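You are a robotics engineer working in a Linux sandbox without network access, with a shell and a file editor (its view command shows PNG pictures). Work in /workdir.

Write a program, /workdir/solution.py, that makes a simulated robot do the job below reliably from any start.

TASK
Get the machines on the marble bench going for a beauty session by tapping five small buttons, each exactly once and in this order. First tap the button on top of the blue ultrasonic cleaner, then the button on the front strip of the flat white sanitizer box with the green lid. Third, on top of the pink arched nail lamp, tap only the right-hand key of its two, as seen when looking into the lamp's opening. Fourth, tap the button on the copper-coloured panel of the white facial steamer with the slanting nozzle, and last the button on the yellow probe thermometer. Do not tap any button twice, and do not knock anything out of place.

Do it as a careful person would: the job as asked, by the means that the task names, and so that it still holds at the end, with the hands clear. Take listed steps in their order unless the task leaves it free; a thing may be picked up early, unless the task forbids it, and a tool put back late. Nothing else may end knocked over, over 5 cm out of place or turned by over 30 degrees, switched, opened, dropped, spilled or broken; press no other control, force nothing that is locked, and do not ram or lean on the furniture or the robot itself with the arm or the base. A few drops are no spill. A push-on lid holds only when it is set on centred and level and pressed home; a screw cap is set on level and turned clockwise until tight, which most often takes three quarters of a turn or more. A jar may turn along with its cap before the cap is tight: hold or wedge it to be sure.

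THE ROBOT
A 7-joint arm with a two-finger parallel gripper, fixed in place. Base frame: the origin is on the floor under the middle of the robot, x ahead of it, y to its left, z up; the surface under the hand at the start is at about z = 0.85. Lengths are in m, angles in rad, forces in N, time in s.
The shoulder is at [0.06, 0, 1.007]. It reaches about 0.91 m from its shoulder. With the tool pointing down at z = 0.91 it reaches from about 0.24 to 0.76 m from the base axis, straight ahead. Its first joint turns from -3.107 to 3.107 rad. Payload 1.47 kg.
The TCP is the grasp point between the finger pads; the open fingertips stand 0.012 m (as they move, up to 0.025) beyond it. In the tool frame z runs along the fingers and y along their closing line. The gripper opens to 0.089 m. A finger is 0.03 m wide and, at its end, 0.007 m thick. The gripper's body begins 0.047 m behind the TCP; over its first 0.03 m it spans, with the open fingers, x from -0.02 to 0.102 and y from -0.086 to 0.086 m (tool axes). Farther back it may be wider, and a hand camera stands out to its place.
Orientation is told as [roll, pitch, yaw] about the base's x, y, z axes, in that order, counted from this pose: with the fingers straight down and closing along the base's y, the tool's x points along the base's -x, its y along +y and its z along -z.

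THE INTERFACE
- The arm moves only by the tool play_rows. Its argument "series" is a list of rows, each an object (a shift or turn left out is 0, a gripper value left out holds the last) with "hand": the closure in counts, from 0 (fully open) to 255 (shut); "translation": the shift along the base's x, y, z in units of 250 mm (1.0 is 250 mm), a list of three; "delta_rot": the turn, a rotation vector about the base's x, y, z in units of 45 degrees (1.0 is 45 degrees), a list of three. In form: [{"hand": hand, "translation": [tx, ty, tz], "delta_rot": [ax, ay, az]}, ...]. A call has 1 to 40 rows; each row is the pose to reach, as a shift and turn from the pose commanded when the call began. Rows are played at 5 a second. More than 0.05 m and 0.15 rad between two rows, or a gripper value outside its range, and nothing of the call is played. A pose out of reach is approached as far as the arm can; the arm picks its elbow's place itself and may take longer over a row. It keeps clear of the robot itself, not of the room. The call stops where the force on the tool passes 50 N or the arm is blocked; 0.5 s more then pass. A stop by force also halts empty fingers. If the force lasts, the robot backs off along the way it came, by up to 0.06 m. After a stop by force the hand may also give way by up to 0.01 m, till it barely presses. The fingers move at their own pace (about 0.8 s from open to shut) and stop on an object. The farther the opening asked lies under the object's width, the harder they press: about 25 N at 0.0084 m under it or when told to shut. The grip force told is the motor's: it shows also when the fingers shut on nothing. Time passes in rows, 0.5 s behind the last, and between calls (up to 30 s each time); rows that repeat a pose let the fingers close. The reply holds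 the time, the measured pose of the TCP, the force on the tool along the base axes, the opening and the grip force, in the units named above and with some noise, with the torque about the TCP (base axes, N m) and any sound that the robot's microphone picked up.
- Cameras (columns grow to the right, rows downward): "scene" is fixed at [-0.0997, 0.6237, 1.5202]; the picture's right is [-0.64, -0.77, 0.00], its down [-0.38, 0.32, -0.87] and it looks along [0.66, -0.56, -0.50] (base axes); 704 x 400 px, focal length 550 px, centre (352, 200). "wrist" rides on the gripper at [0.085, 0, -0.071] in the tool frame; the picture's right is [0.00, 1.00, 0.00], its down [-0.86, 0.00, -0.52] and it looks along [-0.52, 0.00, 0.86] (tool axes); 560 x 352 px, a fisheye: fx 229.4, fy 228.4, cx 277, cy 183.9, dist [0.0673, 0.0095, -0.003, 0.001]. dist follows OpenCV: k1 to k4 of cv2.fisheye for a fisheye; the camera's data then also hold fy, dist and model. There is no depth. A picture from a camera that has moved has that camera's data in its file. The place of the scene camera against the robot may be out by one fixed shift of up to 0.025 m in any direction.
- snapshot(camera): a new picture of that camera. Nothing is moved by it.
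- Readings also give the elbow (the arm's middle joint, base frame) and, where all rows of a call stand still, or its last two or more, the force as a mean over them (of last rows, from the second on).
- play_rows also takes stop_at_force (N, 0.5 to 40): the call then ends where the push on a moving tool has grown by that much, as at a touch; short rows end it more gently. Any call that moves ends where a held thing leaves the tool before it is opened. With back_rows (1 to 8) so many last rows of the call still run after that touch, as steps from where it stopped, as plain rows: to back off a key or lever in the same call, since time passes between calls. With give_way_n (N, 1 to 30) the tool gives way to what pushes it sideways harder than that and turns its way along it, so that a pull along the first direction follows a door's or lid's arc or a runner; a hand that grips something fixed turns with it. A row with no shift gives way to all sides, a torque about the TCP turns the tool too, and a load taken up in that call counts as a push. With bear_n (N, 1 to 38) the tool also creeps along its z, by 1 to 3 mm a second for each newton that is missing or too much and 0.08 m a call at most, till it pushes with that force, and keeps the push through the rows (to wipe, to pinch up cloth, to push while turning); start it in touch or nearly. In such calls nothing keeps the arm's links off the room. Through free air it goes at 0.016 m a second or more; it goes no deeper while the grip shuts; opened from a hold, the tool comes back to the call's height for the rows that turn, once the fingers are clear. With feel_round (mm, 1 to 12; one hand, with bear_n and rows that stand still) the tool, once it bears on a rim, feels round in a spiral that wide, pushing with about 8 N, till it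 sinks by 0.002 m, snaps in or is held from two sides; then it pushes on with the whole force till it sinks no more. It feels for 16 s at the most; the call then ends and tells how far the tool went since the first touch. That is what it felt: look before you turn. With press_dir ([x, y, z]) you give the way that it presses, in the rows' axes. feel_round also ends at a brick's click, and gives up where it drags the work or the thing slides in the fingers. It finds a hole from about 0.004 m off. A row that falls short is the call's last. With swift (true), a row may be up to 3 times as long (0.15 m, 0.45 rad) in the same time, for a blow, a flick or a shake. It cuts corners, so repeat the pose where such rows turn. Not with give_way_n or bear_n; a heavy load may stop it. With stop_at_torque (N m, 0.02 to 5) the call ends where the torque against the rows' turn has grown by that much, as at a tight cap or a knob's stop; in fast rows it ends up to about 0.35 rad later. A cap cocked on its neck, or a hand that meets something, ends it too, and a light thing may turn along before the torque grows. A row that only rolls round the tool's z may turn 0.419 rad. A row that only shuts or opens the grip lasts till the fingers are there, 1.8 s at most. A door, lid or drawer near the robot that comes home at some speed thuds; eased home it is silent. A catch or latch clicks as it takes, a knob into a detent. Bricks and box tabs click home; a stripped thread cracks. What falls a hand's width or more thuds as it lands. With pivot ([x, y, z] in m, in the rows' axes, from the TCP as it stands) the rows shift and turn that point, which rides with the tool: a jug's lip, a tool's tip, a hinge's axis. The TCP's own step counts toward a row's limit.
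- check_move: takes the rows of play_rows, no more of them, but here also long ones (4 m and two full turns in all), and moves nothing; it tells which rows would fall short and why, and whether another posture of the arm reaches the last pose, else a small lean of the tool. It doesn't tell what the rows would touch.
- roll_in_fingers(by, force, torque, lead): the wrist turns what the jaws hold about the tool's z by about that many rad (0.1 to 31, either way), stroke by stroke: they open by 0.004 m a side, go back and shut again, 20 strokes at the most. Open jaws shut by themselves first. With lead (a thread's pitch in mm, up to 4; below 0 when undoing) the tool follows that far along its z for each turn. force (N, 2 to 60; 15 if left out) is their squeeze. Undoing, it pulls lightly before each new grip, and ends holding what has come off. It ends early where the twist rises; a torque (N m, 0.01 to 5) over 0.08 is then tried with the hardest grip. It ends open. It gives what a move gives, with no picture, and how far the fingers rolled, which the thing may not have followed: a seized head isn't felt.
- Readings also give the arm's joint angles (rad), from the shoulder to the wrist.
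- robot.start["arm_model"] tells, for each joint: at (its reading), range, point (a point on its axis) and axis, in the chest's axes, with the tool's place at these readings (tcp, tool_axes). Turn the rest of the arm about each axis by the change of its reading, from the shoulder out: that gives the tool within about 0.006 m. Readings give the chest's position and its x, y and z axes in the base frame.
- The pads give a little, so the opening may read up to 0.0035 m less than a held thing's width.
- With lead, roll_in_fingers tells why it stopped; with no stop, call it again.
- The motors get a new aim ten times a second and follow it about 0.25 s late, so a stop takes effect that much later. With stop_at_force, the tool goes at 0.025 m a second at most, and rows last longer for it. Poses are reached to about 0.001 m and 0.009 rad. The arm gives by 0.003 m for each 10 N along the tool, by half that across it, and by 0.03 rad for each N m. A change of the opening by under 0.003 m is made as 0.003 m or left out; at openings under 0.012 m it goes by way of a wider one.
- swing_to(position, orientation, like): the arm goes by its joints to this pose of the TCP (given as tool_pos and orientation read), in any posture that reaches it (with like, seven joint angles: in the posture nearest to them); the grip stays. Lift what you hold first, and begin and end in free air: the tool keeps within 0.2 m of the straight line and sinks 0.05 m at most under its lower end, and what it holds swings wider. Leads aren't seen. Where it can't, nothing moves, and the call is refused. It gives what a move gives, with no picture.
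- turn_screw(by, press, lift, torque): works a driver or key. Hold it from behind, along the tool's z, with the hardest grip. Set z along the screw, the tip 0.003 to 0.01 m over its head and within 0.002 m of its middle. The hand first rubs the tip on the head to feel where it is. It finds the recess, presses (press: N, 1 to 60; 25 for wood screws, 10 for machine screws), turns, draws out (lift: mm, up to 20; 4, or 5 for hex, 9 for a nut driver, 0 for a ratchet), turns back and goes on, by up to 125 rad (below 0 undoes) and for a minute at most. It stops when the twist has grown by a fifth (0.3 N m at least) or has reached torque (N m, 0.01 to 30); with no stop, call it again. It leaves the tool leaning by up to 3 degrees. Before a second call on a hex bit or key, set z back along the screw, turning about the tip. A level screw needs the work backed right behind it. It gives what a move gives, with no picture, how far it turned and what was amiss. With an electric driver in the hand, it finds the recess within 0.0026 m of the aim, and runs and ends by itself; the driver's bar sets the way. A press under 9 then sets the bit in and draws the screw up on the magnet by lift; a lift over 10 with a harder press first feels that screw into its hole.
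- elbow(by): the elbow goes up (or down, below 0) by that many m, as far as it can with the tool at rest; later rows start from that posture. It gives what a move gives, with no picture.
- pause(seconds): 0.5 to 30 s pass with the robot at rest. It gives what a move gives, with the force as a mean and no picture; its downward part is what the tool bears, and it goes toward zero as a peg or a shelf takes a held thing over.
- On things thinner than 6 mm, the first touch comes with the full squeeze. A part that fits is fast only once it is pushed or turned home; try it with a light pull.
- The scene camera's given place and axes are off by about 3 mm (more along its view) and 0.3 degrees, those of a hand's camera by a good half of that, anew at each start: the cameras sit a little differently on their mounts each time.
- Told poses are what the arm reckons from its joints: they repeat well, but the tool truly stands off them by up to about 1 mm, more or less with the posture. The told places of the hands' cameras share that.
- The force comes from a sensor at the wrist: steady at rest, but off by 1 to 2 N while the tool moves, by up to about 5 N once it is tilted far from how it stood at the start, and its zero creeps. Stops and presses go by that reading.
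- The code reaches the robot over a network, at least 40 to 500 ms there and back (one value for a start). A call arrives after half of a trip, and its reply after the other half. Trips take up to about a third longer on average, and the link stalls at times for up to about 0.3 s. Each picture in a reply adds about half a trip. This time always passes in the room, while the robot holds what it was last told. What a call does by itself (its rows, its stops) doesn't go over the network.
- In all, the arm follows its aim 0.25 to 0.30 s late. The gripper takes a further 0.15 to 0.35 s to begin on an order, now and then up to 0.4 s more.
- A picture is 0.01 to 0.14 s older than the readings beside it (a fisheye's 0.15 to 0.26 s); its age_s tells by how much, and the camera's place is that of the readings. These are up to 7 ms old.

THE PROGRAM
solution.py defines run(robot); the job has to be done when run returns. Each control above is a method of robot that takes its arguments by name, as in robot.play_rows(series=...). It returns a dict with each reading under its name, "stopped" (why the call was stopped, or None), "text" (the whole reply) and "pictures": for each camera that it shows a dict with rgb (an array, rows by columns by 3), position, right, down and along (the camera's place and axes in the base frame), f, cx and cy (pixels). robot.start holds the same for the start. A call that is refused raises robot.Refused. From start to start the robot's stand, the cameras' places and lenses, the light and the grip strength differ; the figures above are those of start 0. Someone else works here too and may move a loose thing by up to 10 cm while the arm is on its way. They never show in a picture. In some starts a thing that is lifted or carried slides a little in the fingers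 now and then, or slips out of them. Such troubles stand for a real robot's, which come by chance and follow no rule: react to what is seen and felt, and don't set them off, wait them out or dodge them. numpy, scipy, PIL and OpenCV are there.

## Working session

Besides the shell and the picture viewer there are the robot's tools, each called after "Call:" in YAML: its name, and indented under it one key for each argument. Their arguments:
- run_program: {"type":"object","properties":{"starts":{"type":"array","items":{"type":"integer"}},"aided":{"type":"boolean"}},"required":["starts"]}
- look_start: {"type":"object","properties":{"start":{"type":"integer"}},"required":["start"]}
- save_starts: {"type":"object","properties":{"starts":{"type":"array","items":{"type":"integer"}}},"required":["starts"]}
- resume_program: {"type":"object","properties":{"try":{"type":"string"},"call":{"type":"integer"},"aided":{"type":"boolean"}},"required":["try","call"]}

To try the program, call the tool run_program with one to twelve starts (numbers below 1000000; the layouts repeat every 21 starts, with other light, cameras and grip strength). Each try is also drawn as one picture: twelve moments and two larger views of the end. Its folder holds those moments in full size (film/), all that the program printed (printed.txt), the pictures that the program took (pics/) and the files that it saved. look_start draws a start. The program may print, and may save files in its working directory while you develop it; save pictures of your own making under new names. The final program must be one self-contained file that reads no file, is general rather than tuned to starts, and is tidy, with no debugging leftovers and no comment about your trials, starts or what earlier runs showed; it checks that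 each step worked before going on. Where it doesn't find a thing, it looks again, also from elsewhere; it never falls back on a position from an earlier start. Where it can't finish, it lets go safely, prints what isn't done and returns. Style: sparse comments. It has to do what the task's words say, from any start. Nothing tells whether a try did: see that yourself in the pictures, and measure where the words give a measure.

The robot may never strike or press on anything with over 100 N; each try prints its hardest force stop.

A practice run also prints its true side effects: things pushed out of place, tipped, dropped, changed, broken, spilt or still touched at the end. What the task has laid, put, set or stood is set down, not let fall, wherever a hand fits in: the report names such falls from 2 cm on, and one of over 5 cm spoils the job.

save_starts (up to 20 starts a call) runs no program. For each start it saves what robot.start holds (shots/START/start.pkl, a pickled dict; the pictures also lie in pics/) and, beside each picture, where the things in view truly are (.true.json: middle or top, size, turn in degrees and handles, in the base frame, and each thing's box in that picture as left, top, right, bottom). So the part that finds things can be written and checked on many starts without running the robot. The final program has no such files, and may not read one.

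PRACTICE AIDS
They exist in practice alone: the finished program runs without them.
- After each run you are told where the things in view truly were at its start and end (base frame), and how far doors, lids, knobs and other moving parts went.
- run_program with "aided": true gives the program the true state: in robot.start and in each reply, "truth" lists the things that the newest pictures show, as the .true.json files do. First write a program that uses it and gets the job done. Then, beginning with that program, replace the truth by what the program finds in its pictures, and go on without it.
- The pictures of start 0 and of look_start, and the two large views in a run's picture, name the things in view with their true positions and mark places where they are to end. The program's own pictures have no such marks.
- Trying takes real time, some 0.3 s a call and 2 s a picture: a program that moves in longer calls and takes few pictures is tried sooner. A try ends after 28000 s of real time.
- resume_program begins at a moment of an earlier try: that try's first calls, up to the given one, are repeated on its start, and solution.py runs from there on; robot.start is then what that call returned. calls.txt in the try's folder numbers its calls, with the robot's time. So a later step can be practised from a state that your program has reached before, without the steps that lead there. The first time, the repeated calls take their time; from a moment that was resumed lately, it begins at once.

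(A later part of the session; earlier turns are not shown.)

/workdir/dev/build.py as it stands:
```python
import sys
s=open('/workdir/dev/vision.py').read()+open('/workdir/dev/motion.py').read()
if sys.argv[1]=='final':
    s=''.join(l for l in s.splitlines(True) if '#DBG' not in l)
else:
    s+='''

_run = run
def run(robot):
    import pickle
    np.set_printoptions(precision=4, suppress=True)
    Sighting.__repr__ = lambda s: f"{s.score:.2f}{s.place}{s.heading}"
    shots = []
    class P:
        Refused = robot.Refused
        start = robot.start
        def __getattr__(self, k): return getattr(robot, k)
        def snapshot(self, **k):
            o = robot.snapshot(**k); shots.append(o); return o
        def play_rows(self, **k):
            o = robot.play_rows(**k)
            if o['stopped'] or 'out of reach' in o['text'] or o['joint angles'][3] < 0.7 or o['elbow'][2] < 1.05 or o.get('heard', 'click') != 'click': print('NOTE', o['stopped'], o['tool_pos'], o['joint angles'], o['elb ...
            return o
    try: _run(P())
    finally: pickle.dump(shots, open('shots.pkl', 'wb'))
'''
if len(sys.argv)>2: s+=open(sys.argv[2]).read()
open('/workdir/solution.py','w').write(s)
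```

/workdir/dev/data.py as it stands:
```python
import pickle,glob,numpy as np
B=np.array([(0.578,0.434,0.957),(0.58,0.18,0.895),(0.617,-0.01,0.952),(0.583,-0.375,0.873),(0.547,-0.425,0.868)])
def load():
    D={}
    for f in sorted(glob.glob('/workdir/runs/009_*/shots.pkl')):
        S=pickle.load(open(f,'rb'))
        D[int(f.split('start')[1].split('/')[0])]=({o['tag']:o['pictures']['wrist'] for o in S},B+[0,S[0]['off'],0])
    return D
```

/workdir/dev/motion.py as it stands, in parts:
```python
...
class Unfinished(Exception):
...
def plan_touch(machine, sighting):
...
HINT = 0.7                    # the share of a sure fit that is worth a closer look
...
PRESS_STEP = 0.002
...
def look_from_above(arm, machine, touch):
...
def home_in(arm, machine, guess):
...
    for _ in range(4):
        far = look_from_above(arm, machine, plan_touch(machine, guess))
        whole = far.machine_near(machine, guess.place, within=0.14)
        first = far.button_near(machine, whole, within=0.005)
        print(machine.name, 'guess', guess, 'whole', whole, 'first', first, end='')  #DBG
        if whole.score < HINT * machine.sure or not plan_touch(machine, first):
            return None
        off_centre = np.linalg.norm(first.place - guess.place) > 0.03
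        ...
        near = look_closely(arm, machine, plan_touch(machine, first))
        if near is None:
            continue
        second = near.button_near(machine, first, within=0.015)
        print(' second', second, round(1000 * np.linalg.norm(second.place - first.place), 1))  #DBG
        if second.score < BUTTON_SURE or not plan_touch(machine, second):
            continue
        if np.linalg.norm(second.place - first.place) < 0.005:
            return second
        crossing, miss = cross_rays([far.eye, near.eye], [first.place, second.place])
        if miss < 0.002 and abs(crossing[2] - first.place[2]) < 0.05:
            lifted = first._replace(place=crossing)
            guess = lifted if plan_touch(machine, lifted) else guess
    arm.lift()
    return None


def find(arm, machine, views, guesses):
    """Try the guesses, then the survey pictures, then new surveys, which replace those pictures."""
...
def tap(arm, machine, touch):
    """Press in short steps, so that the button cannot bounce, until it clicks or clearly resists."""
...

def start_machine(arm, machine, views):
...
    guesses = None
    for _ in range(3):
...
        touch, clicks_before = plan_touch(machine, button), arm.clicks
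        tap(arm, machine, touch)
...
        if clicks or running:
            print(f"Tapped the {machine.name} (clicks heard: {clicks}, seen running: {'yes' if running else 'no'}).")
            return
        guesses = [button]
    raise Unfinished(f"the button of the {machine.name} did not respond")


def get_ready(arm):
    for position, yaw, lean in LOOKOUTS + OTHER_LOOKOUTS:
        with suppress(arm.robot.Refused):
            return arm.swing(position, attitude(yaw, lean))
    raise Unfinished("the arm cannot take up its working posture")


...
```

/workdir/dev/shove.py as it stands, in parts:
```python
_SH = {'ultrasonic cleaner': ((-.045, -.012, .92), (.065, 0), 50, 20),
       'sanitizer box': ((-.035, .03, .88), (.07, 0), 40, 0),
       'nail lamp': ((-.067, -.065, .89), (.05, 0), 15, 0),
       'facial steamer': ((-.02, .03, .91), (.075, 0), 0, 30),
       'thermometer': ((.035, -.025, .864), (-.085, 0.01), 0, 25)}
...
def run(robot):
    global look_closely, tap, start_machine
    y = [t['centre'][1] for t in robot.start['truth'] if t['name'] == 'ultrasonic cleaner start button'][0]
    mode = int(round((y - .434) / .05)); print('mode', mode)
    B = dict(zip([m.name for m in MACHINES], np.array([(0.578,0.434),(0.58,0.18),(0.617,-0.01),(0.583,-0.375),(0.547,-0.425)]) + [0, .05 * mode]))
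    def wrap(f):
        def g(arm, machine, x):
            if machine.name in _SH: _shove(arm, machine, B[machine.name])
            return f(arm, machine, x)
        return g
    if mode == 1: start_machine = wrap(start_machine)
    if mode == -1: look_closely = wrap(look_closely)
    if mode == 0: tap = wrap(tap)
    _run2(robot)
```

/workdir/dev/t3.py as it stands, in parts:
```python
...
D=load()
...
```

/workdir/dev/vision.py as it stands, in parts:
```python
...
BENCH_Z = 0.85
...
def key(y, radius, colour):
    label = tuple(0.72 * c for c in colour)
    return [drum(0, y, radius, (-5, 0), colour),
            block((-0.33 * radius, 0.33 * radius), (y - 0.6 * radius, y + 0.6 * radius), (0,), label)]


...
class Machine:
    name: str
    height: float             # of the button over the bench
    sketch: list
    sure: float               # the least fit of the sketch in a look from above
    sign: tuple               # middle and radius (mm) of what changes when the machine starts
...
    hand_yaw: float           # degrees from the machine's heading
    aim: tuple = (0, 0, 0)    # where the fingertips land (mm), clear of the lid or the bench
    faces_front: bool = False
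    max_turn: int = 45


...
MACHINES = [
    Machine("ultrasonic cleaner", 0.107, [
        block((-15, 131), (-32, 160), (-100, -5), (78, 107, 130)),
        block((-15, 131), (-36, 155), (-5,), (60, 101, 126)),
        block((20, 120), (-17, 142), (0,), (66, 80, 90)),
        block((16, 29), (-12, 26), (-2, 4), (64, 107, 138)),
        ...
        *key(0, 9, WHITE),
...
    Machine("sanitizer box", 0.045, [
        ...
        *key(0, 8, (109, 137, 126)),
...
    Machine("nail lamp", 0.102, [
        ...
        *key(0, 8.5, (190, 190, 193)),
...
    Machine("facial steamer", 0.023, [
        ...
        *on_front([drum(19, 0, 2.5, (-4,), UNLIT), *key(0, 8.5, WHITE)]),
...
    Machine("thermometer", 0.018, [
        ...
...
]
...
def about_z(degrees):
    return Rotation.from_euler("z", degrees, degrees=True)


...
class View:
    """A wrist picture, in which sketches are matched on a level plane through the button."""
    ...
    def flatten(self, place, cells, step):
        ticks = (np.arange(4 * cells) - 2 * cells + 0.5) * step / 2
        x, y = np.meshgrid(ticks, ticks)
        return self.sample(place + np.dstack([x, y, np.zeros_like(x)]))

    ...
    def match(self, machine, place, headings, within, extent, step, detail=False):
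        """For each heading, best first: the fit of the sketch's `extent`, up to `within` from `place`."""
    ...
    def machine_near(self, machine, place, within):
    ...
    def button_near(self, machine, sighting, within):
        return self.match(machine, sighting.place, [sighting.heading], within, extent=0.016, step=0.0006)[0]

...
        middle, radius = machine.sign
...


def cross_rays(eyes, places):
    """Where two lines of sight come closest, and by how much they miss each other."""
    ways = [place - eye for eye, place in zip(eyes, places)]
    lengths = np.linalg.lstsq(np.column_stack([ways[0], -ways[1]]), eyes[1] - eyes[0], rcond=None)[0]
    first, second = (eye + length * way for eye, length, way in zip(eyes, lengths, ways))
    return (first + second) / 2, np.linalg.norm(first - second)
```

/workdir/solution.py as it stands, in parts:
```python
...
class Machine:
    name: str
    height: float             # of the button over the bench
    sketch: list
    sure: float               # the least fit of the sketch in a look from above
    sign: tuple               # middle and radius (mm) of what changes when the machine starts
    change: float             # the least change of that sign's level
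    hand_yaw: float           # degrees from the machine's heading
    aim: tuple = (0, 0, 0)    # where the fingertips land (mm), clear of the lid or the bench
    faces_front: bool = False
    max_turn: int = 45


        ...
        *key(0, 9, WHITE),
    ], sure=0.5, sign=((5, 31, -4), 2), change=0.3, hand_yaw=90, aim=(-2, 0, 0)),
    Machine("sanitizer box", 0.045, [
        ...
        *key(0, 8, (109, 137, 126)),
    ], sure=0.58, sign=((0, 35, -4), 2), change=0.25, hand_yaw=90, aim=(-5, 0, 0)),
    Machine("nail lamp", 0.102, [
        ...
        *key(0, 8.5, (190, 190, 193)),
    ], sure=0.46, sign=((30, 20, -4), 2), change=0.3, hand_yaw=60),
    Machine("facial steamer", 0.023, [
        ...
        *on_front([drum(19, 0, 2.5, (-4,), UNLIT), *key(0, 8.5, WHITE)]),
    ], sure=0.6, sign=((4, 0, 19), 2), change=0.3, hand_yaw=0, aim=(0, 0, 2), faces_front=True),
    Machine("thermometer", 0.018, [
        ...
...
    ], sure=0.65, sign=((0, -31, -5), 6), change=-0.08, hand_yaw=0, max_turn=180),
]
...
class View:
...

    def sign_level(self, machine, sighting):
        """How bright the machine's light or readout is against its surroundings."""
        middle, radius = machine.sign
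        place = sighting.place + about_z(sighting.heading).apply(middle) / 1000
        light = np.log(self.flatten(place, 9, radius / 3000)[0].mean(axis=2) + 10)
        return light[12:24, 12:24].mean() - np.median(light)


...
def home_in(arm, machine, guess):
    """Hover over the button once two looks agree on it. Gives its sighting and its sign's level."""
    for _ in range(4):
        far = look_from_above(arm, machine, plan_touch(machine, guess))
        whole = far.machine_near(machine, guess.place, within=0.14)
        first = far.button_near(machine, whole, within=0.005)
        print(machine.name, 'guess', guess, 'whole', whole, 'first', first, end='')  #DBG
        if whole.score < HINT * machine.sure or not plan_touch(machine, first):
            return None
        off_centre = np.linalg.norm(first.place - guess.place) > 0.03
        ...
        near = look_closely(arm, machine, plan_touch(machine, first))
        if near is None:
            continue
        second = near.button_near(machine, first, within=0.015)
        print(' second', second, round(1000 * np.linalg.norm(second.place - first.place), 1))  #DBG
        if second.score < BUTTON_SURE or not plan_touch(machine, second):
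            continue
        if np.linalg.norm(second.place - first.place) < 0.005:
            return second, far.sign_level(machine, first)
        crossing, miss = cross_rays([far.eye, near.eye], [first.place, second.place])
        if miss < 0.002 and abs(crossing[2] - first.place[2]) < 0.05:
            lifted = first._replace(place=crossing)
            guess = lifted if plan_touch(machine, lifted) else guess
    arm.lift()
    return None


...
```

```bash
cd /workdir && python - <<'E'
s=open('dev/vision.py').read()
s=s.replace('''    change: float             # the least change of that sign's level
''','''    running: tuple            # the range of that sign's log contrast while the machine runs
''')
s=s.replace("change=0.3, hand_yaw=90","running=(0.3, 2), hand_yaw=90").replace("change=0.25,","running=(-0.05, 2),").replace("change=0.3, hand_yaw=60","running=(0.1, 2), hand_yaw=60").replace("change=0.3, hand_yaw=0","running=(0.3, 2), hand_yaw=0").replace("change=-0.08,","running=(-2, -0.1),").replace("sure=0.46","sure=0.4")
a=s.index('    def sign_level'); b=s.index('def cross_rays')
s=s[:a]+'''    def shows_running(self, machine, place):
        whole = self.machine_near(machine, place, within=0.14)
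        button = self.button_near(machine, whole, within=0.005)
        middle, radius = machine.sign
        sign = button.place + about_z(button.heading).apply(middle) / 1000
        light = np.log(self.flatten(sign, 9, radius / 3000)[0].mean(axis=2) + 10)
        contrast = light[12:24, 12:24].mean() - np.median(light)
        self.dbg = (whole.score, button.score, contrast)  #DBG
        return whole.score > machine.sure and machine.running[0] < contrast < machine.running[1]


'''+s[b:]
open('dev/vision.py','w').write(s)
m=open('dev/motion.py').read()
m=m.replace('''"""Hover over the button once two looks agree on it. Gives its sighting and its sign's level."""''','''"""Hover over the button and give its sighting, once a far and a near look agree on it."""''')
m=m.replace("return second, far.sign_level(machine, first)","return second").replace("BUTTON_SURE = 0.7","BUTTON_SURE = 0.75")
a=m.index('def start_machine'); b=m.index('def get_ready')
m=m[:a]+'''def start_machine(arm, machine, views):
    """A tap is repeated only if there was neither a click nor a sign of the machine running."""
    guesses = None
    for _ in range(3):
        button = find(arm, machine, views, guesses)
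        touch, clicks_before = plan_touch(machine, button), arm.clicks
        tap(arm, machine, touch)
        running = look_from_above(arm, machine, touch).shows_running(machine, button.place)
        clicks = arm.clicks - clicks_before
        if clicks or running:
            print(f"Tapped the {machine.name} (clicks heard: {clicks}, seen running: {'yes' if running else 'no'}).")
            return
        guesses = [button]
    raise Unfinished(f"the button of the {machine.name} did not respond")


'''+m[b:]
open('dev/motion.py','w').write(m)
E
cat > dev/t4.py <<'E'
exec(open('/workdir/dev/t3.py').read().split('for i,m in')[0])
for i,m in enumerate(MACHINES):
    for k in 'ad':
        R=[]
        for s,(p,b) in D.items():
            v=View(p[f'{i}{k}']);R.append((v.shows_running(m,b[i]),*v.dbg))
        print(m.name,k,np.min(R,0),np.max(R,0))
E
python dev/t4.py; python dev/build.py final; cat solution.py; awk 'length>120' solution.py; python dev/build.py dbg dev/shove.py
```

```text
ultrasonic cleaner a [ 0.    0.65  0.97 -0.37] [ 0.    0.73  0.98 -0.2 ]
ultrasonic cleaner d [1.   0.57 0.97 0.67] [1.   0.65 0.99 0.97]
sanitizer box a [ 0.    0.73  0.91 -0.92] [ 0.    0.77  0.94 -0.38]
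sanitizer box d [1.   0.67 0.92 0.03] [1.   0.74 0.94 0.13]
nail lamp a [ 0.    0.57  0.9  -0.92] [ 0.    0.7   0.94 -0.46]
nail lamp d [1.   0.51 0.9  0.26] [1.   0.66 0.94 0.47]
facial steamer a [ 0.    0.78  0.89 -0.44] [ 0.    0.81  0.93 -0.2 ]
facial steamer d [1.   0.71 0.9  0.58] [1.   0.76 0.93 0.81]
thermometer a [ 0.    0.82  0.96 -0.04] [ 0.    0.88  0.98 -0.01]
thermometer d [ 1.    0.82  0.96 -0.25] [ 1.    0.84  0.98 -0.17]
"""Tap the buttons of five machines on the bench, once each and in order."""
from contextlib import suppress
from dataclasses import dataclass
from typing import NamedTuple

import cv2
import numpy as np
from scipy.spatial.transform import Rotation

BENCH_Z = 0.85
UP = np.array([0.0, 0.0, 1.0])


# ---------------------------------------------------------------- machines
# A sketch is a list of convex coloured parts, painted in order. Its unit is mm, from the middle of
# the button's face: x to the machine's back, y to the left as seen from its front, z up.

def block(xs, ys, zs, colour):
    return np.array([(x, y, z) for x in xs for y in ys for z in zs], float), colour


def drum(x, y, radius, zs, colour):
    turn = np.linspace(0, 2 * np.pi, 24, endpoint=False)
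    return np.array([(x + radius * np.cos(a), y + radius * np.sin(a), z) for a in turn for z in zs]), colour


def key(y, radius, colour):
    label = tuple(0.72 * c for c in colour)
    return [drum(0, y, radius, (-5, 0), colour),
            block((-0.33 * radius, 0.33 * radius), (y - 0.6 * radius, y + 0.6 * radius), (0,), label)]


def display(xs, ys, ground, digits):
    return [block(xs, ys, (-4,), ground), block((xs[0] + 2.5, xs[1] - 2.5), (ys[0] + 4, ys[1] - 4), (-4,), digits)]


def on_front(parts):
    return [(points[:, ::-1] * (-1, 1, 1), colour) for points, colour in parts]


@dataclass
class Machine:
    name: str
    height: float             # of the button over the bench
    sketch: list
    sure: float               # the least fit of the sketch in a look from above
    sign: tuple               # middle and radius (mm) of what changes when the machine starts
    running: tuple            # the range of that sign's log contrast while the machine runs
    hand_yaw: float           # degrees from the machine's heading
    aim: tuple = (0, 0, 0)    # where the fingertips land (mm), clear of the lid or the bench
    faces_front: bool = False
    max_turn: int = 45


MARBLE, WHITE, UNLIT = (150, 150, 150), (175, 175, 178), (55, 58, 60)

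MACHINES = [
    Machine("ultrasonic cleaner", 0.107, [
        block((-15, 131), (-32, 160), (-100, -5), (78, 107, 130)),
        block((-15, 131), (-36, 155), (-5,), (60, 101, 126)),
        block((20, 120), (-17, 142), (0,), (66, 80, 90)),
        block((16, 29), (-12, 26), (-2, 4), (64, 107, 138)),
        *display((-5, 15), (43, 87), (18, 47, 62), (85, 163, 185)),
        drum(5, 31, 2.5, (-4,), (46, 65, 80)),
        *key(0, 9, WHITE),
    ], sure=0.5, sign=((5, 31, -4), 2), running=(0.3, 2), hand_yaw=90, aim=(-2, 0, 0)),
    Machine("sanitizer box", 0.045, [
        block((14, 132), (-12, 182), (-43, 7), (115, 120, 110)),
        block((-9, 20), (-33, 181), (-43, -5), (172, 180, 184)),
        block((6, 12), (-32, 182), (-5,), (95, 100, 104)),
        block((16, 129), (-38, 182), (7, 19), (132, 162, 150)),
        *display((-6, 4), (51, 87), (53, 60, 72), (146, 153, 171)),
        drum(1, 35, 2.5, (-4,), UNLIT),
        *key(0, 8, (109, 137, 126)),
    ], sure=0.58, sign=((0, 35, -4), 2), running=(-0.05, 2), hand_yaw=90, aim=(-5, 0, 0)),
    Machine("nail lamp", 0.102, [
        block((-20, 108), (-57, 114), (-100, -45), (150, 131, 146)),
        block((-36,), (-63, 90), (-102, -29), (120, 108, 110)),
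        block((-34, 102), (-67, 98), (-28, -20), (191, 177, 186)),
        block((-48,), (-50, 72), (-40, -14), (110, 98, 102)),
        block((-25, 100), (-45, 76), (-13, -5), (183, 167, 172)),
        *display((46, 64), (2, 36), (49, 48, 54), (150, 159, 181)),
        drum(30, 20, 2.5, (-4,), UNLIT),
        *key(40, 8.5, (190, 190, 193)),
        *key(0, 8.5, (190, 190, 193)),
    ], sure=0.4, sign=((30, 20, -4), 2), running=(0.1, 2), hand_yaw=60),
    Machine("facial steamer", 0.023, [
        drum(65, 0, 54, (-20, 60), (165, 162, 160)),
        block((5, 14), (-20, 20), (-12, 30), (135, 92, 70)),
        *on_front([drum(19, 0, 2.5, (-4,), UNLIT), *key(0, 8.5, WHITE)]),
    ], sure=0.6, sign=((4, 0, 19), 2), running=(0.3, 2), hand_yaw=0, aim=(0, 0, 2), faces_front=True),
    Machine("thermometer", 0.018, [
        block((-1.5, 1.5), (-140, -53), (-11,), (95, 95, 98)),
        block((-13, 13), (-53, 14), (-17, -9), (142, 120, 50)),
        block((-11, 11), (-51, 13), (-5,), (142, 120, 50)),
        block((-7.5, 7.5), (-46, -16), (-5,), (115, 128, 110)),
        *key(0, 6.5, WHITE),
    ], sure=0.65, sign=((0, -31, -5), 6), running=(-2, -0.1), hand_yaw=0, max_turn=180),
]


# ---------------------------------------------------------------- seeing

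# Half the outline of the shut hand in the wrist picture, in pixels from its centre.
HAND_OUTLINE = np.array([(17, 17), (18, 40), (31, 41), (34, 80), (52, 88), (70, 118), (150, 126), (200, 170)])
LENS_FIELD = 1.2


class Sighting(NamedTuple):
    score: float
    place: np.ndarray
    heading: float


def best_first(sightings):
    return sorted(sightings, key=lambda sighting: -sighting.score)


def about_z(degrees):
    return Rotation.from_euler("z", degrees, degrees=True)


def features(rgb, valid, detail, cast=0.0):
    """Two hue channels and local contrast, at half the size. With `detail`, hue is local too."""
    def halve(image):
        return cv2.resize(image.astype(np.float32), None, fx=0.5, fy=0.5, interpolation=cv2.INTER_AREA)

    def blur(image, sigma):
        return cv2.GaussianBlur(image * valid, (0, 0), sigma) / (cv2.GaussianBlur(valid, (0, 0), sigma) + 1e-6)

    rgb, valid = halve(rgb), np.floor(halve(valid))
    log = np.log(np.dstack([blur(rgb[..., i], 0.9) for i in range(3)]) + 10) - cast
    light = 0.6 * log.mean(axis=2)
    hues = [log[..., 0] - log[..., 1], 0.7 * (log[..., 2] - log[..., 1])]
    if detail:
        hues = [hue - blur(hue, 8) for hue in hues]
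    return np.dstack([*hues, light - blur(light, 8 if detail else 3)]).astype(np.float32), valid


class View:
    """A wrist picture, in which sketches are matched on a level plane through the button."""

    def __init__(self, picture):
        self.picture = picture
        self.eye = np.asarray(picture["position"], float)
        self.axes = np.array([picture["right"], picture["down"], picture["along"]], float)
        self.rgb = np.asarray(picture["rgb"], np.float32)
        centre = np.array([picture["cx"], picture["cy"]])
        rows, columns = np.indices(self.rgb.shape[:2])
        self.clear = (np.hypot(columns - centre[0], rows - centre[1]) < LENS_FIELD * picture["f"]).astype(np.uint8)
        hand = np.vstack([HAND_OUTLINE, HAND_OUTLINE[::-1] * (-1, 1)]) + centre
        cv2.fillPoly(self.clear, [hand.astype(np.int32)], 0)
        self.cast = self.colour_cast()

    def colour_cast(self):
        """The commonest tint among the brighter pixels, which is the marble's."""
        log = np.log(cv2.blur(self.rgb, (5, 5))[self.clear > 0][::7] + 10)
        light = log.mean(axis=1)
        tints = (log - light[:, None])[light >= np.percentile(light, 40)]
        cast = np.median(tints, axis=0)
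        for _ in range(4):
            away = np.linalg.norm(tints - cast, axis=1)
            cast = tints[away <= np.median(away)].mean(axis=0)
        return cast

    def sample(self, points):
        local = (points - self.eye) @ self.axes.T
        aside = np.hypot(local[..., 0], local[..., 1]) + 1e-9
        angle = np.arctan2(aside, local[..., 2])
        scale = angle * np.polyval([*self.picture["dist"][::-1], 1], angle ** 2) / aside
        u = (self.picture["cx"] + self.picture["f"] * scale * local[..., 0]).astype(np.float32)
        v = (self.picture["cy"] + self.picture["fy"] * scale * local[..., 1]).astype(np.float32)
        return (cv2.remap(self.rgb, u, v, cv2.INTER_LINEAR, borderMode=cv2.BORDER_REPLICATE),
                cv2.remap(self.clear, u, v, cv2.INTER_NEAREST))

    def flatten(self, place, cells, step):
        ticks = (np.arange(4 * cells) - 2 * cells + 0.5) * step / 2
        x, y = np.meshgrid(ticks, ticks)
        return self.sample(place + np.dstack([x, y, np.zeros_like(x)]))

    def draw(self, machine, place, heading, cells, step, detail):
        """The sketch as flatten would show it: features, their mask and the mask's corner."""
        canvas = np.full((4 * cells, 4 * cells, 3), MARBLE, np.uint8)
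        cover = np.zeros(canvas.shape[:2], np.uint8)
        eye = self.eye - place
        for points, colour in machine.sketch:
            rays = about_z(heading).apply(points / 1000) - eye
            flat = eye[:2] - rays[:, :2] * eye[2] / np.minimum(rays[:, 2:], -0.01)
            outline = cv2.convexHull(np.round(16 * (flat * 2 / step + 2 * cells - 0.5)).astype(np.int32))
            cv2.fillConvexPoly(canvas, outline, colour, shift=4)
            cv2.fillConvexPoly(cover, outline, 1, shift=4)
        drawn, _ = features(canvas, np.ones_like(cover), detail)
        mask = cv2.dilate(cover[::2, ::2], np.ones((7, 7), np.uint8))
        mask &= cv2.circle(np.zeros_like(mask), (cells, cells), cells, 1, -1)
        x, y, w, h = cv2.boundingRect(mask)
        return drawn[y:y + h, x:x + w], mask[y:y + h, x:x + w].astype(np.float32), (x, y)

    def match(self, machine, place, headings, within, extent, step, detail=False):
        """For each heading, best first: the fit of the sketch's `extent`, up to `within` from `place`."""
        cells, slack = round(extent / step), round(within / step)
        seen, valid = features(*self.flatten(place, cells + slack, step), detail, self.cast)
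        if not valid[cells:-cells, cells:-cells].any():
            return [Sighting(0.0, place, headings[0])]
        seen *= valid[..., None]
        energy = (seen ** 2).sum(axis=2)
        fits = []
        for heading in headings:
            drawn, mask, (x, y) = self.draw(machine, place, heading, cells, step, detail)
            window = np.s_[y:y + mask.shape[0] + 2 * slack, x:x + mask.shape[1] + 2 * slack]
            weight = (drawn ** 2).sum(axis=2) * mask
            shared = cv2.matchTemplate(seen[window], drawn * mask[..., None], cv2.TM_CCORR)
            found = cv2.matchTemplate(energy[window], mask, cv2.TM_CCORR)
            wanted = np.maximum(cv2.matchTemplate(valid[window], weight, cv2.TM_CCORR), 0.6 * weight.sum())
            scores = 2 * shared / (found + wanted) * valid[cells:1 - cells, cells:1 - cells]
            _, score, _, (i, j) = cv2.minMaxLoc(scores)
            fits.append(Sighting(score, place + step * np.array([i - slack, j - slack, 0]), heading))
        return best_first(fits)

    def machine_near(self, machine, place, within):
        headings = range(-machine.max_turn, machine.max_turn + 1, 15)
        fits = [Sighting(0.0, place, 0)]
        for rough in self.match(machine, place, headings, within, extent=0.18, step=0.004)[:3]:
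            if rough.score > 0.4:
                headings = rough.heading + np.arange(-9, 10, 3)
                fits += self.match(machine, rough.place, headings, 0.045, extent=0.09, step=0.0015, detail=True)
        return best_first(fits)[0]

    def button_near(self, machine, sighting, within):
        return self.match(machine, sighting.place, [sighting.heading], within, extent=0.016, step=0.0006)[0]

    def shows_running(self, machine, place):
        whole = self.machine_near(machine, place, within=0.14)
        button = self.button_near(machine, whole, within=0.005)
        middle, radius = machine.sign
        sign = button.place + about_z(button.heading).apply(middle) / 1000
        light = np.log(self.flatten(sign, 9, radius / 3000)[0].mean(axis=2) + 10)
        contrast = light[12:24, 12:24].mean() - np.median(light)
        return whole.score > machine.sure and machine.running[0] < contrast < machine.running[1]


def cross_rays(eyes, places):
    """Where two lines of sight come closest, and by how much they miss each other."""
    ways = [place - eye for eye, place in zip(eyes, places)]
    lengths = np.linalg.lstsq(np.column_stack([ways[0], -ways[1]]), eyes[1] - eyes[0], rcond=None)[0]
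    first, second = (eye + length * way for eye, length, way in zip(eyes, lengths, ways))
    return (first + second) / 2, np.linalg.norm(first - second)


# ---------------------------------------------------------------- moving

SHOULDER = np.array([0.06, 0.0, 1.007])
FINGERS_DOWN = Rotation.from_euler("y", np.pi)
TIP_LENGTH, TIP_HALF_WIDTH = 0.025, 0.015
WRIST_BACK, WRIST_ASIDE, WRIST_REACH = 0.247, 0.076, 0.622
TRAVEL_Z = BENCH_Z + 0.195
SHUT = 255
ELBOW_UP = [-0.6, 0.0, 0.0, 1.4, 0.0, 1.4, 2.5]


class Unfinished(Exception):
    pass


def attitude(yaw, lean):
    return Rotation.from_euler("ZY", [yaw, -lean], degrees=True)


def in_reach(position, turn):
    """Whether the arm gets there with its elbow still well bent."""
    fingers = turn.apply(-UP)
    wrist = position - WRIST_BACK * fingers - SHOULDER
    along = wrist @ fingers
    return np.hypot(along, np.linalg.norm(wrist - along * fingers) - WRIST_ASIDE) < WRIST_REACH


class Arm:
    def __init__(self, robot):
        self.robot = robot
        self.reading = robot.start
        self.clicks = 0

    @property
    def position(self):
        return np.array(self.reading["tool_pos"])

    @property
    def turn(self):
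        return Rotation.from_euler("xyz", self.reading["orientation"])

    @property
    def force(self):
        return np.array(self.reading["ft_force"])

    def play(self, shifts, turns=None, **options):
        turns = np.zeros_like(shifts) if turns is None else turns
        rows = [{"hand": SHUT, "translation": (shift / 0.25).tolist(), "delta_rot": (turn / (np.pi / 4)).tolist()}
                for shift, turn in zip(shifts, turns)]
        self.reading = self.robot.play_rows(series=rows, **options)
        self.clicks += str(self.reading.get("heard")).count("click")

    def move(self, position, turn, **options):
        shift, rotation = position - self.position, (turn * self.turn.inv()).as_rotvec()
        steps = int(max(np.linalg.norm(shift) / 0.045, np.linalg.norm(rotation) / 0.14)) + 1
        parts = np.append(np.arange(1, steps + 1) / steps, 1)
        self.play(np.outer(parts, shift), np.outer(parts, rotation), **options)
        return not self.reading["stopped"] and np.linalg.norm(position - self.position) < 0.005

    def creep(self, position, turn):
        return self.move(position, turn, stop_at_force=6)

    def travel(self, position, turn):
        self.move(position, turn)
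        if self.reading["stopped"]:
            raise Unfinished(f"the arm was stopped on its way: {self.reading['stopped']}")

    def swing(self, position, turn):
        self.reading = self.robot.swing_to(position=list(position), orientation=turn.as_euler("xyz").tolist(),
                                           like=ELBOW_UP)
        self.play(np.zeros((1, 3)))

    def lift(self):
        if self.position[2] < TRAVEL_Z - 0.01:
            self.move(np.append(self.position[:2], TRAVEL_Z), self.turn)

    def look(self):
        return View(self.robot.snapshot(camera="wrist")["pictures"]["wrist"])


class Touch(NamedTuple):
    """The pose in which the shut fingertips meet a button, and the way to press it."""
    position: np.ndarray
    turn: Rotation
    way: np.ndarray


def plan_touch(machine, sighting):
    heading = sighting.heading if machine.max_turn < 180 else 0
    x, y, _ = sighting.place - SHOULDER
    least_yaw = np.degrees(np.arctan2(y, x)) + 15      # the wrist's last joint ends there
    if machine.faces_front:
        way, leans, edge = about_z(heading).apply([1, 0, 0]), (15, 20, 25), -TIP_HALF_WIDTH
    else:
        way, leans, edge = -UP, (0, 15, 20, 25, 30, 35), TIP_HALF_WIDTH
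    spot = sighting.place + about_z(heading).apply(machine.aim) / 1000
    for give in (0, 20, 40):
        for lean in leans:
            turn = attitude(max(heading + machine.hand_yaw - give, least_yaw), lean)
            position = spot - (turn * FINGERS_DOWN).apply([edge if lean else 0, 0, TIP_LENGTH])
            if in_reach(position, turn):
                return Touch(position, turn, way)
    return None


# ---------------------------------------------------------------- the job

LOOKOUTS = [((0.42, -0.25, 1.2), 0, 25), ((0.44, 0.02, 1.2), 25, 25), ((0.45, 0.28, 1.2), 50, 25)]
OTHER_LOOKOUTS = [((0.42, 0.42, 1.17), 65, 10), ((0.47, 0.14, 1.17), 35, 10),
                  ((0.47, -0.14, 1.17), 0, 10), ((0.42, -0.42, 1.17), -25, 10)]
HINT = 0.7                    # the share of a sure fit that is worth a closer look
BUTTON_SURE = 0.75
PRESS_STEP = 0.002
RELEASE_MM = [0.7, 1.4, 0, -3, -10, -26]      # follow through past the click, then draw back


def survey(arm, lookouts):
    views = []
    for position, yaw, lean in lookouts:
        arm.travel(np.array(position), attitude(yaw, lean))
        views.append(arm.look())
    return views


def candidates(machine, views):
    """The likeliest places of a machine in the survey pictures."""
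    fits = [view.machine_near(machine, np.array([x, view.eye[1] + aside, BENCH_Z + machine.height]), within=0.11)
            for view in views for x in (0.49, 0.69) for aside in (-0.3, -0.1, 0.1, 0.3)]
    places = []
    for fit in best_first(fits):
        is_new = all(np.linalg.norm(fit.place - other.place) > 0.08 for other in places)
        if is_new and fit.score > HINT * machine.sure and plan_touch(machine, fit):
            places.append(fit)
    return places[:3]


def look_from_above(arm, machine, touch):
    position = touch.position + touch.turn.apply([0, 0.05, 0]) - (0.05 * touch.way if machine.faces_front else 0)
    position[2] = max(position[2] + 0.09, TRAVEL_Z)
    for _ in range(10):
        if not in_reach(position, touch.turn):
            position[:2] *= 0.99
    arm.travel(position, touch.turn)
    return arm.look()


def look_closely(arm, machine, touch):
    offset = 0.075 * UP - 0.02 * touch.way if machine.faces_front else 0.037 * UP
    return arm.look() if arm.creep(touch.position + offset, touch.turn) else None


def home_in(arm, machine, guess):
    """Hover over the button and give its sighting, once a far and a near look agree on it."""
    for _ in range(4):
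        far = look_from_above(arm, machine, plan_touch(machine, guess))
        whole = far.machine_near(machine, guess.place, within=0.14)
        first = far.button_near(machine, whole, within=0.005)
        if whole.score < HINT * machine.sure or not plan_touch(machine, first):
            return None
        off_centre = np.linalg.norm(first.place - guess.place) > 0.03
        guess = first
        if off_centre:
            continue
        if whole.score < machine.sure or first.score < BUTTON_SURE:
            return None
        near = look_closely(arm, machine, plan_touch(machine, first))
        if near is None:
            continue
        second = near.button_near(machine, first, within=0.015)
        if second.score < BUTTON_SURE or not plan_touch(machine, second):
            continue
        if np.linalg.norm(second.place - first.place) < 0.005:
            return second
        crossing, miss = cross_rays([far.eye, near.eye], [first.place, second.place])
        if miss < 0.002 and abs(crossing[2] - first.place[2]) < 0.05:
            lifted = first._replace(place=crossing)
            guess = lifted if plan_touch(machine, lifted) else guess
    arm.lift()
    return None


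def find(arm, machine, views, guesses):
    """Try the guesses, then the survey pictures, then new surveys, which replace those pictures."""
    for lookouts in (None, OTHER_LOOKOUTS, LOOKOUTS):
        if lookouts:
            views[:], guesses = survey(arm, lookouts), None
        for guess in guesses or candidates(machine, views):
            found = home_in(arm, machine, guess)
            if found:
                return found
    raise Unfinished(f"the {machine.name} was not found within reach")


def tap(arm, machine, touch):
    """Press in short steps, so that the button cannot bounce, until it clicks or clearly resists."""
    hover = arm.position
    gaps = (0.02, 2 * PRESS_STEP) if machine.faces_front else (2 * PRESS_STEP,)
    rest, clicks, pushes = arm.force, arm.clicks, 0
    if not all(arm.creep(touch.position - gap * touch.way, touch.turn) for gap in gaps):
        arm.move(hover, touch.turn)
        return
    for _ in range(12):
        push = (rest - arm.force) @ touch.way
        pushes += push > 1.5
        if arm.clicks > clicks or push > 10 or pushes > 4:
            break
        arm.play(np.outer([1 / 3, 2 / 3, 1], PRESS_STEP * touch.way))
    arm.play(np.outer(RELEASE_MM, touch.way / 1000))


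def start_machine(arm, machine, views):
    """A tap is repeated only if there was neither a click nor a sign of the machine running."""
    guesses = None
    for _ in range(3):
        button = find(arm, machine, views, guesses)
        touch, clicks_before = plan_touch(machine, button), arm.clicks
        tap(arm, machine, touch)
        running = look_from_above(arm, machine, touch).shows_running(machine, button.place)
        clicks = arm.clicks - clicks_before
        if clicks or running:
            print(f"Tapped the {machine.name} (clicks heard: {clicks}, seen running: {'yes' if running else 'no'}).")
            return
        guesses = [button]
    raise Unfinished(f"the button of the {machine.name} did not respond")


def get_ready(arm):
    for position, yaw, lean in LOOKOUTS + OTHER_LOOKOUTS:
        with suppress(arm.robot.Refused):
            return arm.swing(position, attitude(yaw, lean))
    raise Unfinished("the arm cannot take up its working posture")


def run(robot):
    arm, waiting = Arm(robot), list(MACHINES)
    try:
        get_ready(arm)
        views = survey(arm, LOOKOUTS)
        while waiting:
            start_machine(arm, waiting[0], views)
            waiting.pop(0)
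    except (Unfinished, robot.Refused) as trouble:
        print(f"Stopped: {trouble}. Not done: {', '.join(machine.name for machine in waiting)}.")
    with suppress(robot.Refused):
        arm.lift()
```

```bash
cd /workdir && python - <<'E'
s=open('dev/vision.py').read()
s=s.replace("headings = range(-machine.max_turn, machine.max_turn + 1, 15)","headings = [heading for heading in range(-180, 180, 15) if abs(heading) <= machine.max_turn]")
s=s.replace("step=0.004)[:3]:","step=0.004)[:4]:").replace("sure=0.65","sure=0.7")
s=s.replace("                headings = rough.heading + np.arange(-9, 10, 3)\n                fits += self.match(machine, rough.place, headings,","                nearby = rough.heading + np.arange(-9, 10, 3)\n                fits += self.match(machine, rough.place, nearby,")
s=s.replace("        *key(0, 8.5, (190, 190, 193)),\n","        *key(0, 8.5, (190, 190, 193)),      # the right-hand key\n")
s=s.replace("    max_turn: int = 45\n","    max_turn: int = 45        # degrees that it may be turned from facing the robot\n")
s=s.replace("LENS_FIELD = 1.2\n","LENS_FIELD = 1.2              # the usable radius, in focal lengths\n")
open('dev/vision.py','w').write(s)
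m=open('dev/motion.py').read()
m=m.replace('''            lifted = first._replace(place=crossing)
            guess = lifted if plan_touch(machine, lifted) else guess
''','''            other_height = first._replace(place=crossing)
            guess = other_height if plan_touch(machine, other_height) else guess
''')
open('dev/motion.py','w').write(m)
v=open('dev/shove.py').read()
v=v.replace("global look_closely, tap, start_machine","global look_closely, tap, start_machine, BENCH_Z")
v=v.replace('''    if mode == 1: start_machine = wrap(start_machine)
    if mode == -1: look_closely = wrap(look_closely)
''','''    if mode:
        _SH.clear(); BENCH_Z += .02 * mode
        _SH['thermometer'] = ((.035, .008, .864), (-.075, -0.02), 0, 25) if mode == 1 else ((.035, -.05, .864), (-.075, 0.03), 0, 25)
        sm = start_machine
        def blind(arm, machine, views):
            views[:] = []
            return sm(arm, machine, views)
        start_machine = wrap(blind)
''')
open('dev/shove.py','w').write(v)
E
cat > dev/t5.py <<'E'
exec(open('/workdir/dev/t3.py').read().split('for i,m in')[0])
m=MACHINES[4]
for s,(p,b) in list(D.items())[::3]:
    v=View(p['4a']);print([(k.heading,round(k.score,2)) for k in v.match(m,b[4],range(-180,180,15),.14,.18,.004)[:5]],round(v.match(m,b[4],[177,180,183],.06,.09,.0015,True)[0].score,2))
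E
python dev/t5.py; python dev/build.py dbg dev/shove.py; python -c "import solution"
```

```text
[(0, 0.91), (-180, 0.83), (-15, 0.83), (15, 0.82), (165, 0.79)] 0.63
[(0, 0.93), (-180, 0.86), (15, 0.84), (-15, 0.84), (165, 0.8)] 0.63
[(0, 0.93), (-180, 0.84), (-15, 0.84), (15, 0.83), (165, 0.79)] 0.62
[(0, 0.91), (-15, 0.84), (-180, 0.82), (15, 0.82), (165, 0.79)] 0.63
[(0, 0.93), (-15, 0.84), (-180, 0.84), (15, 0.83), (165, 0.79)] 0.63
[(0, 0.93), (-180, 0.86), (-15, 0.84), (15, 0.83), (165, 0.79)] 0.66
[(0, 0.94), (-180, 0.86), (-15, 0.85), (15, 0.83), (165, 0.79)] 0.63
```

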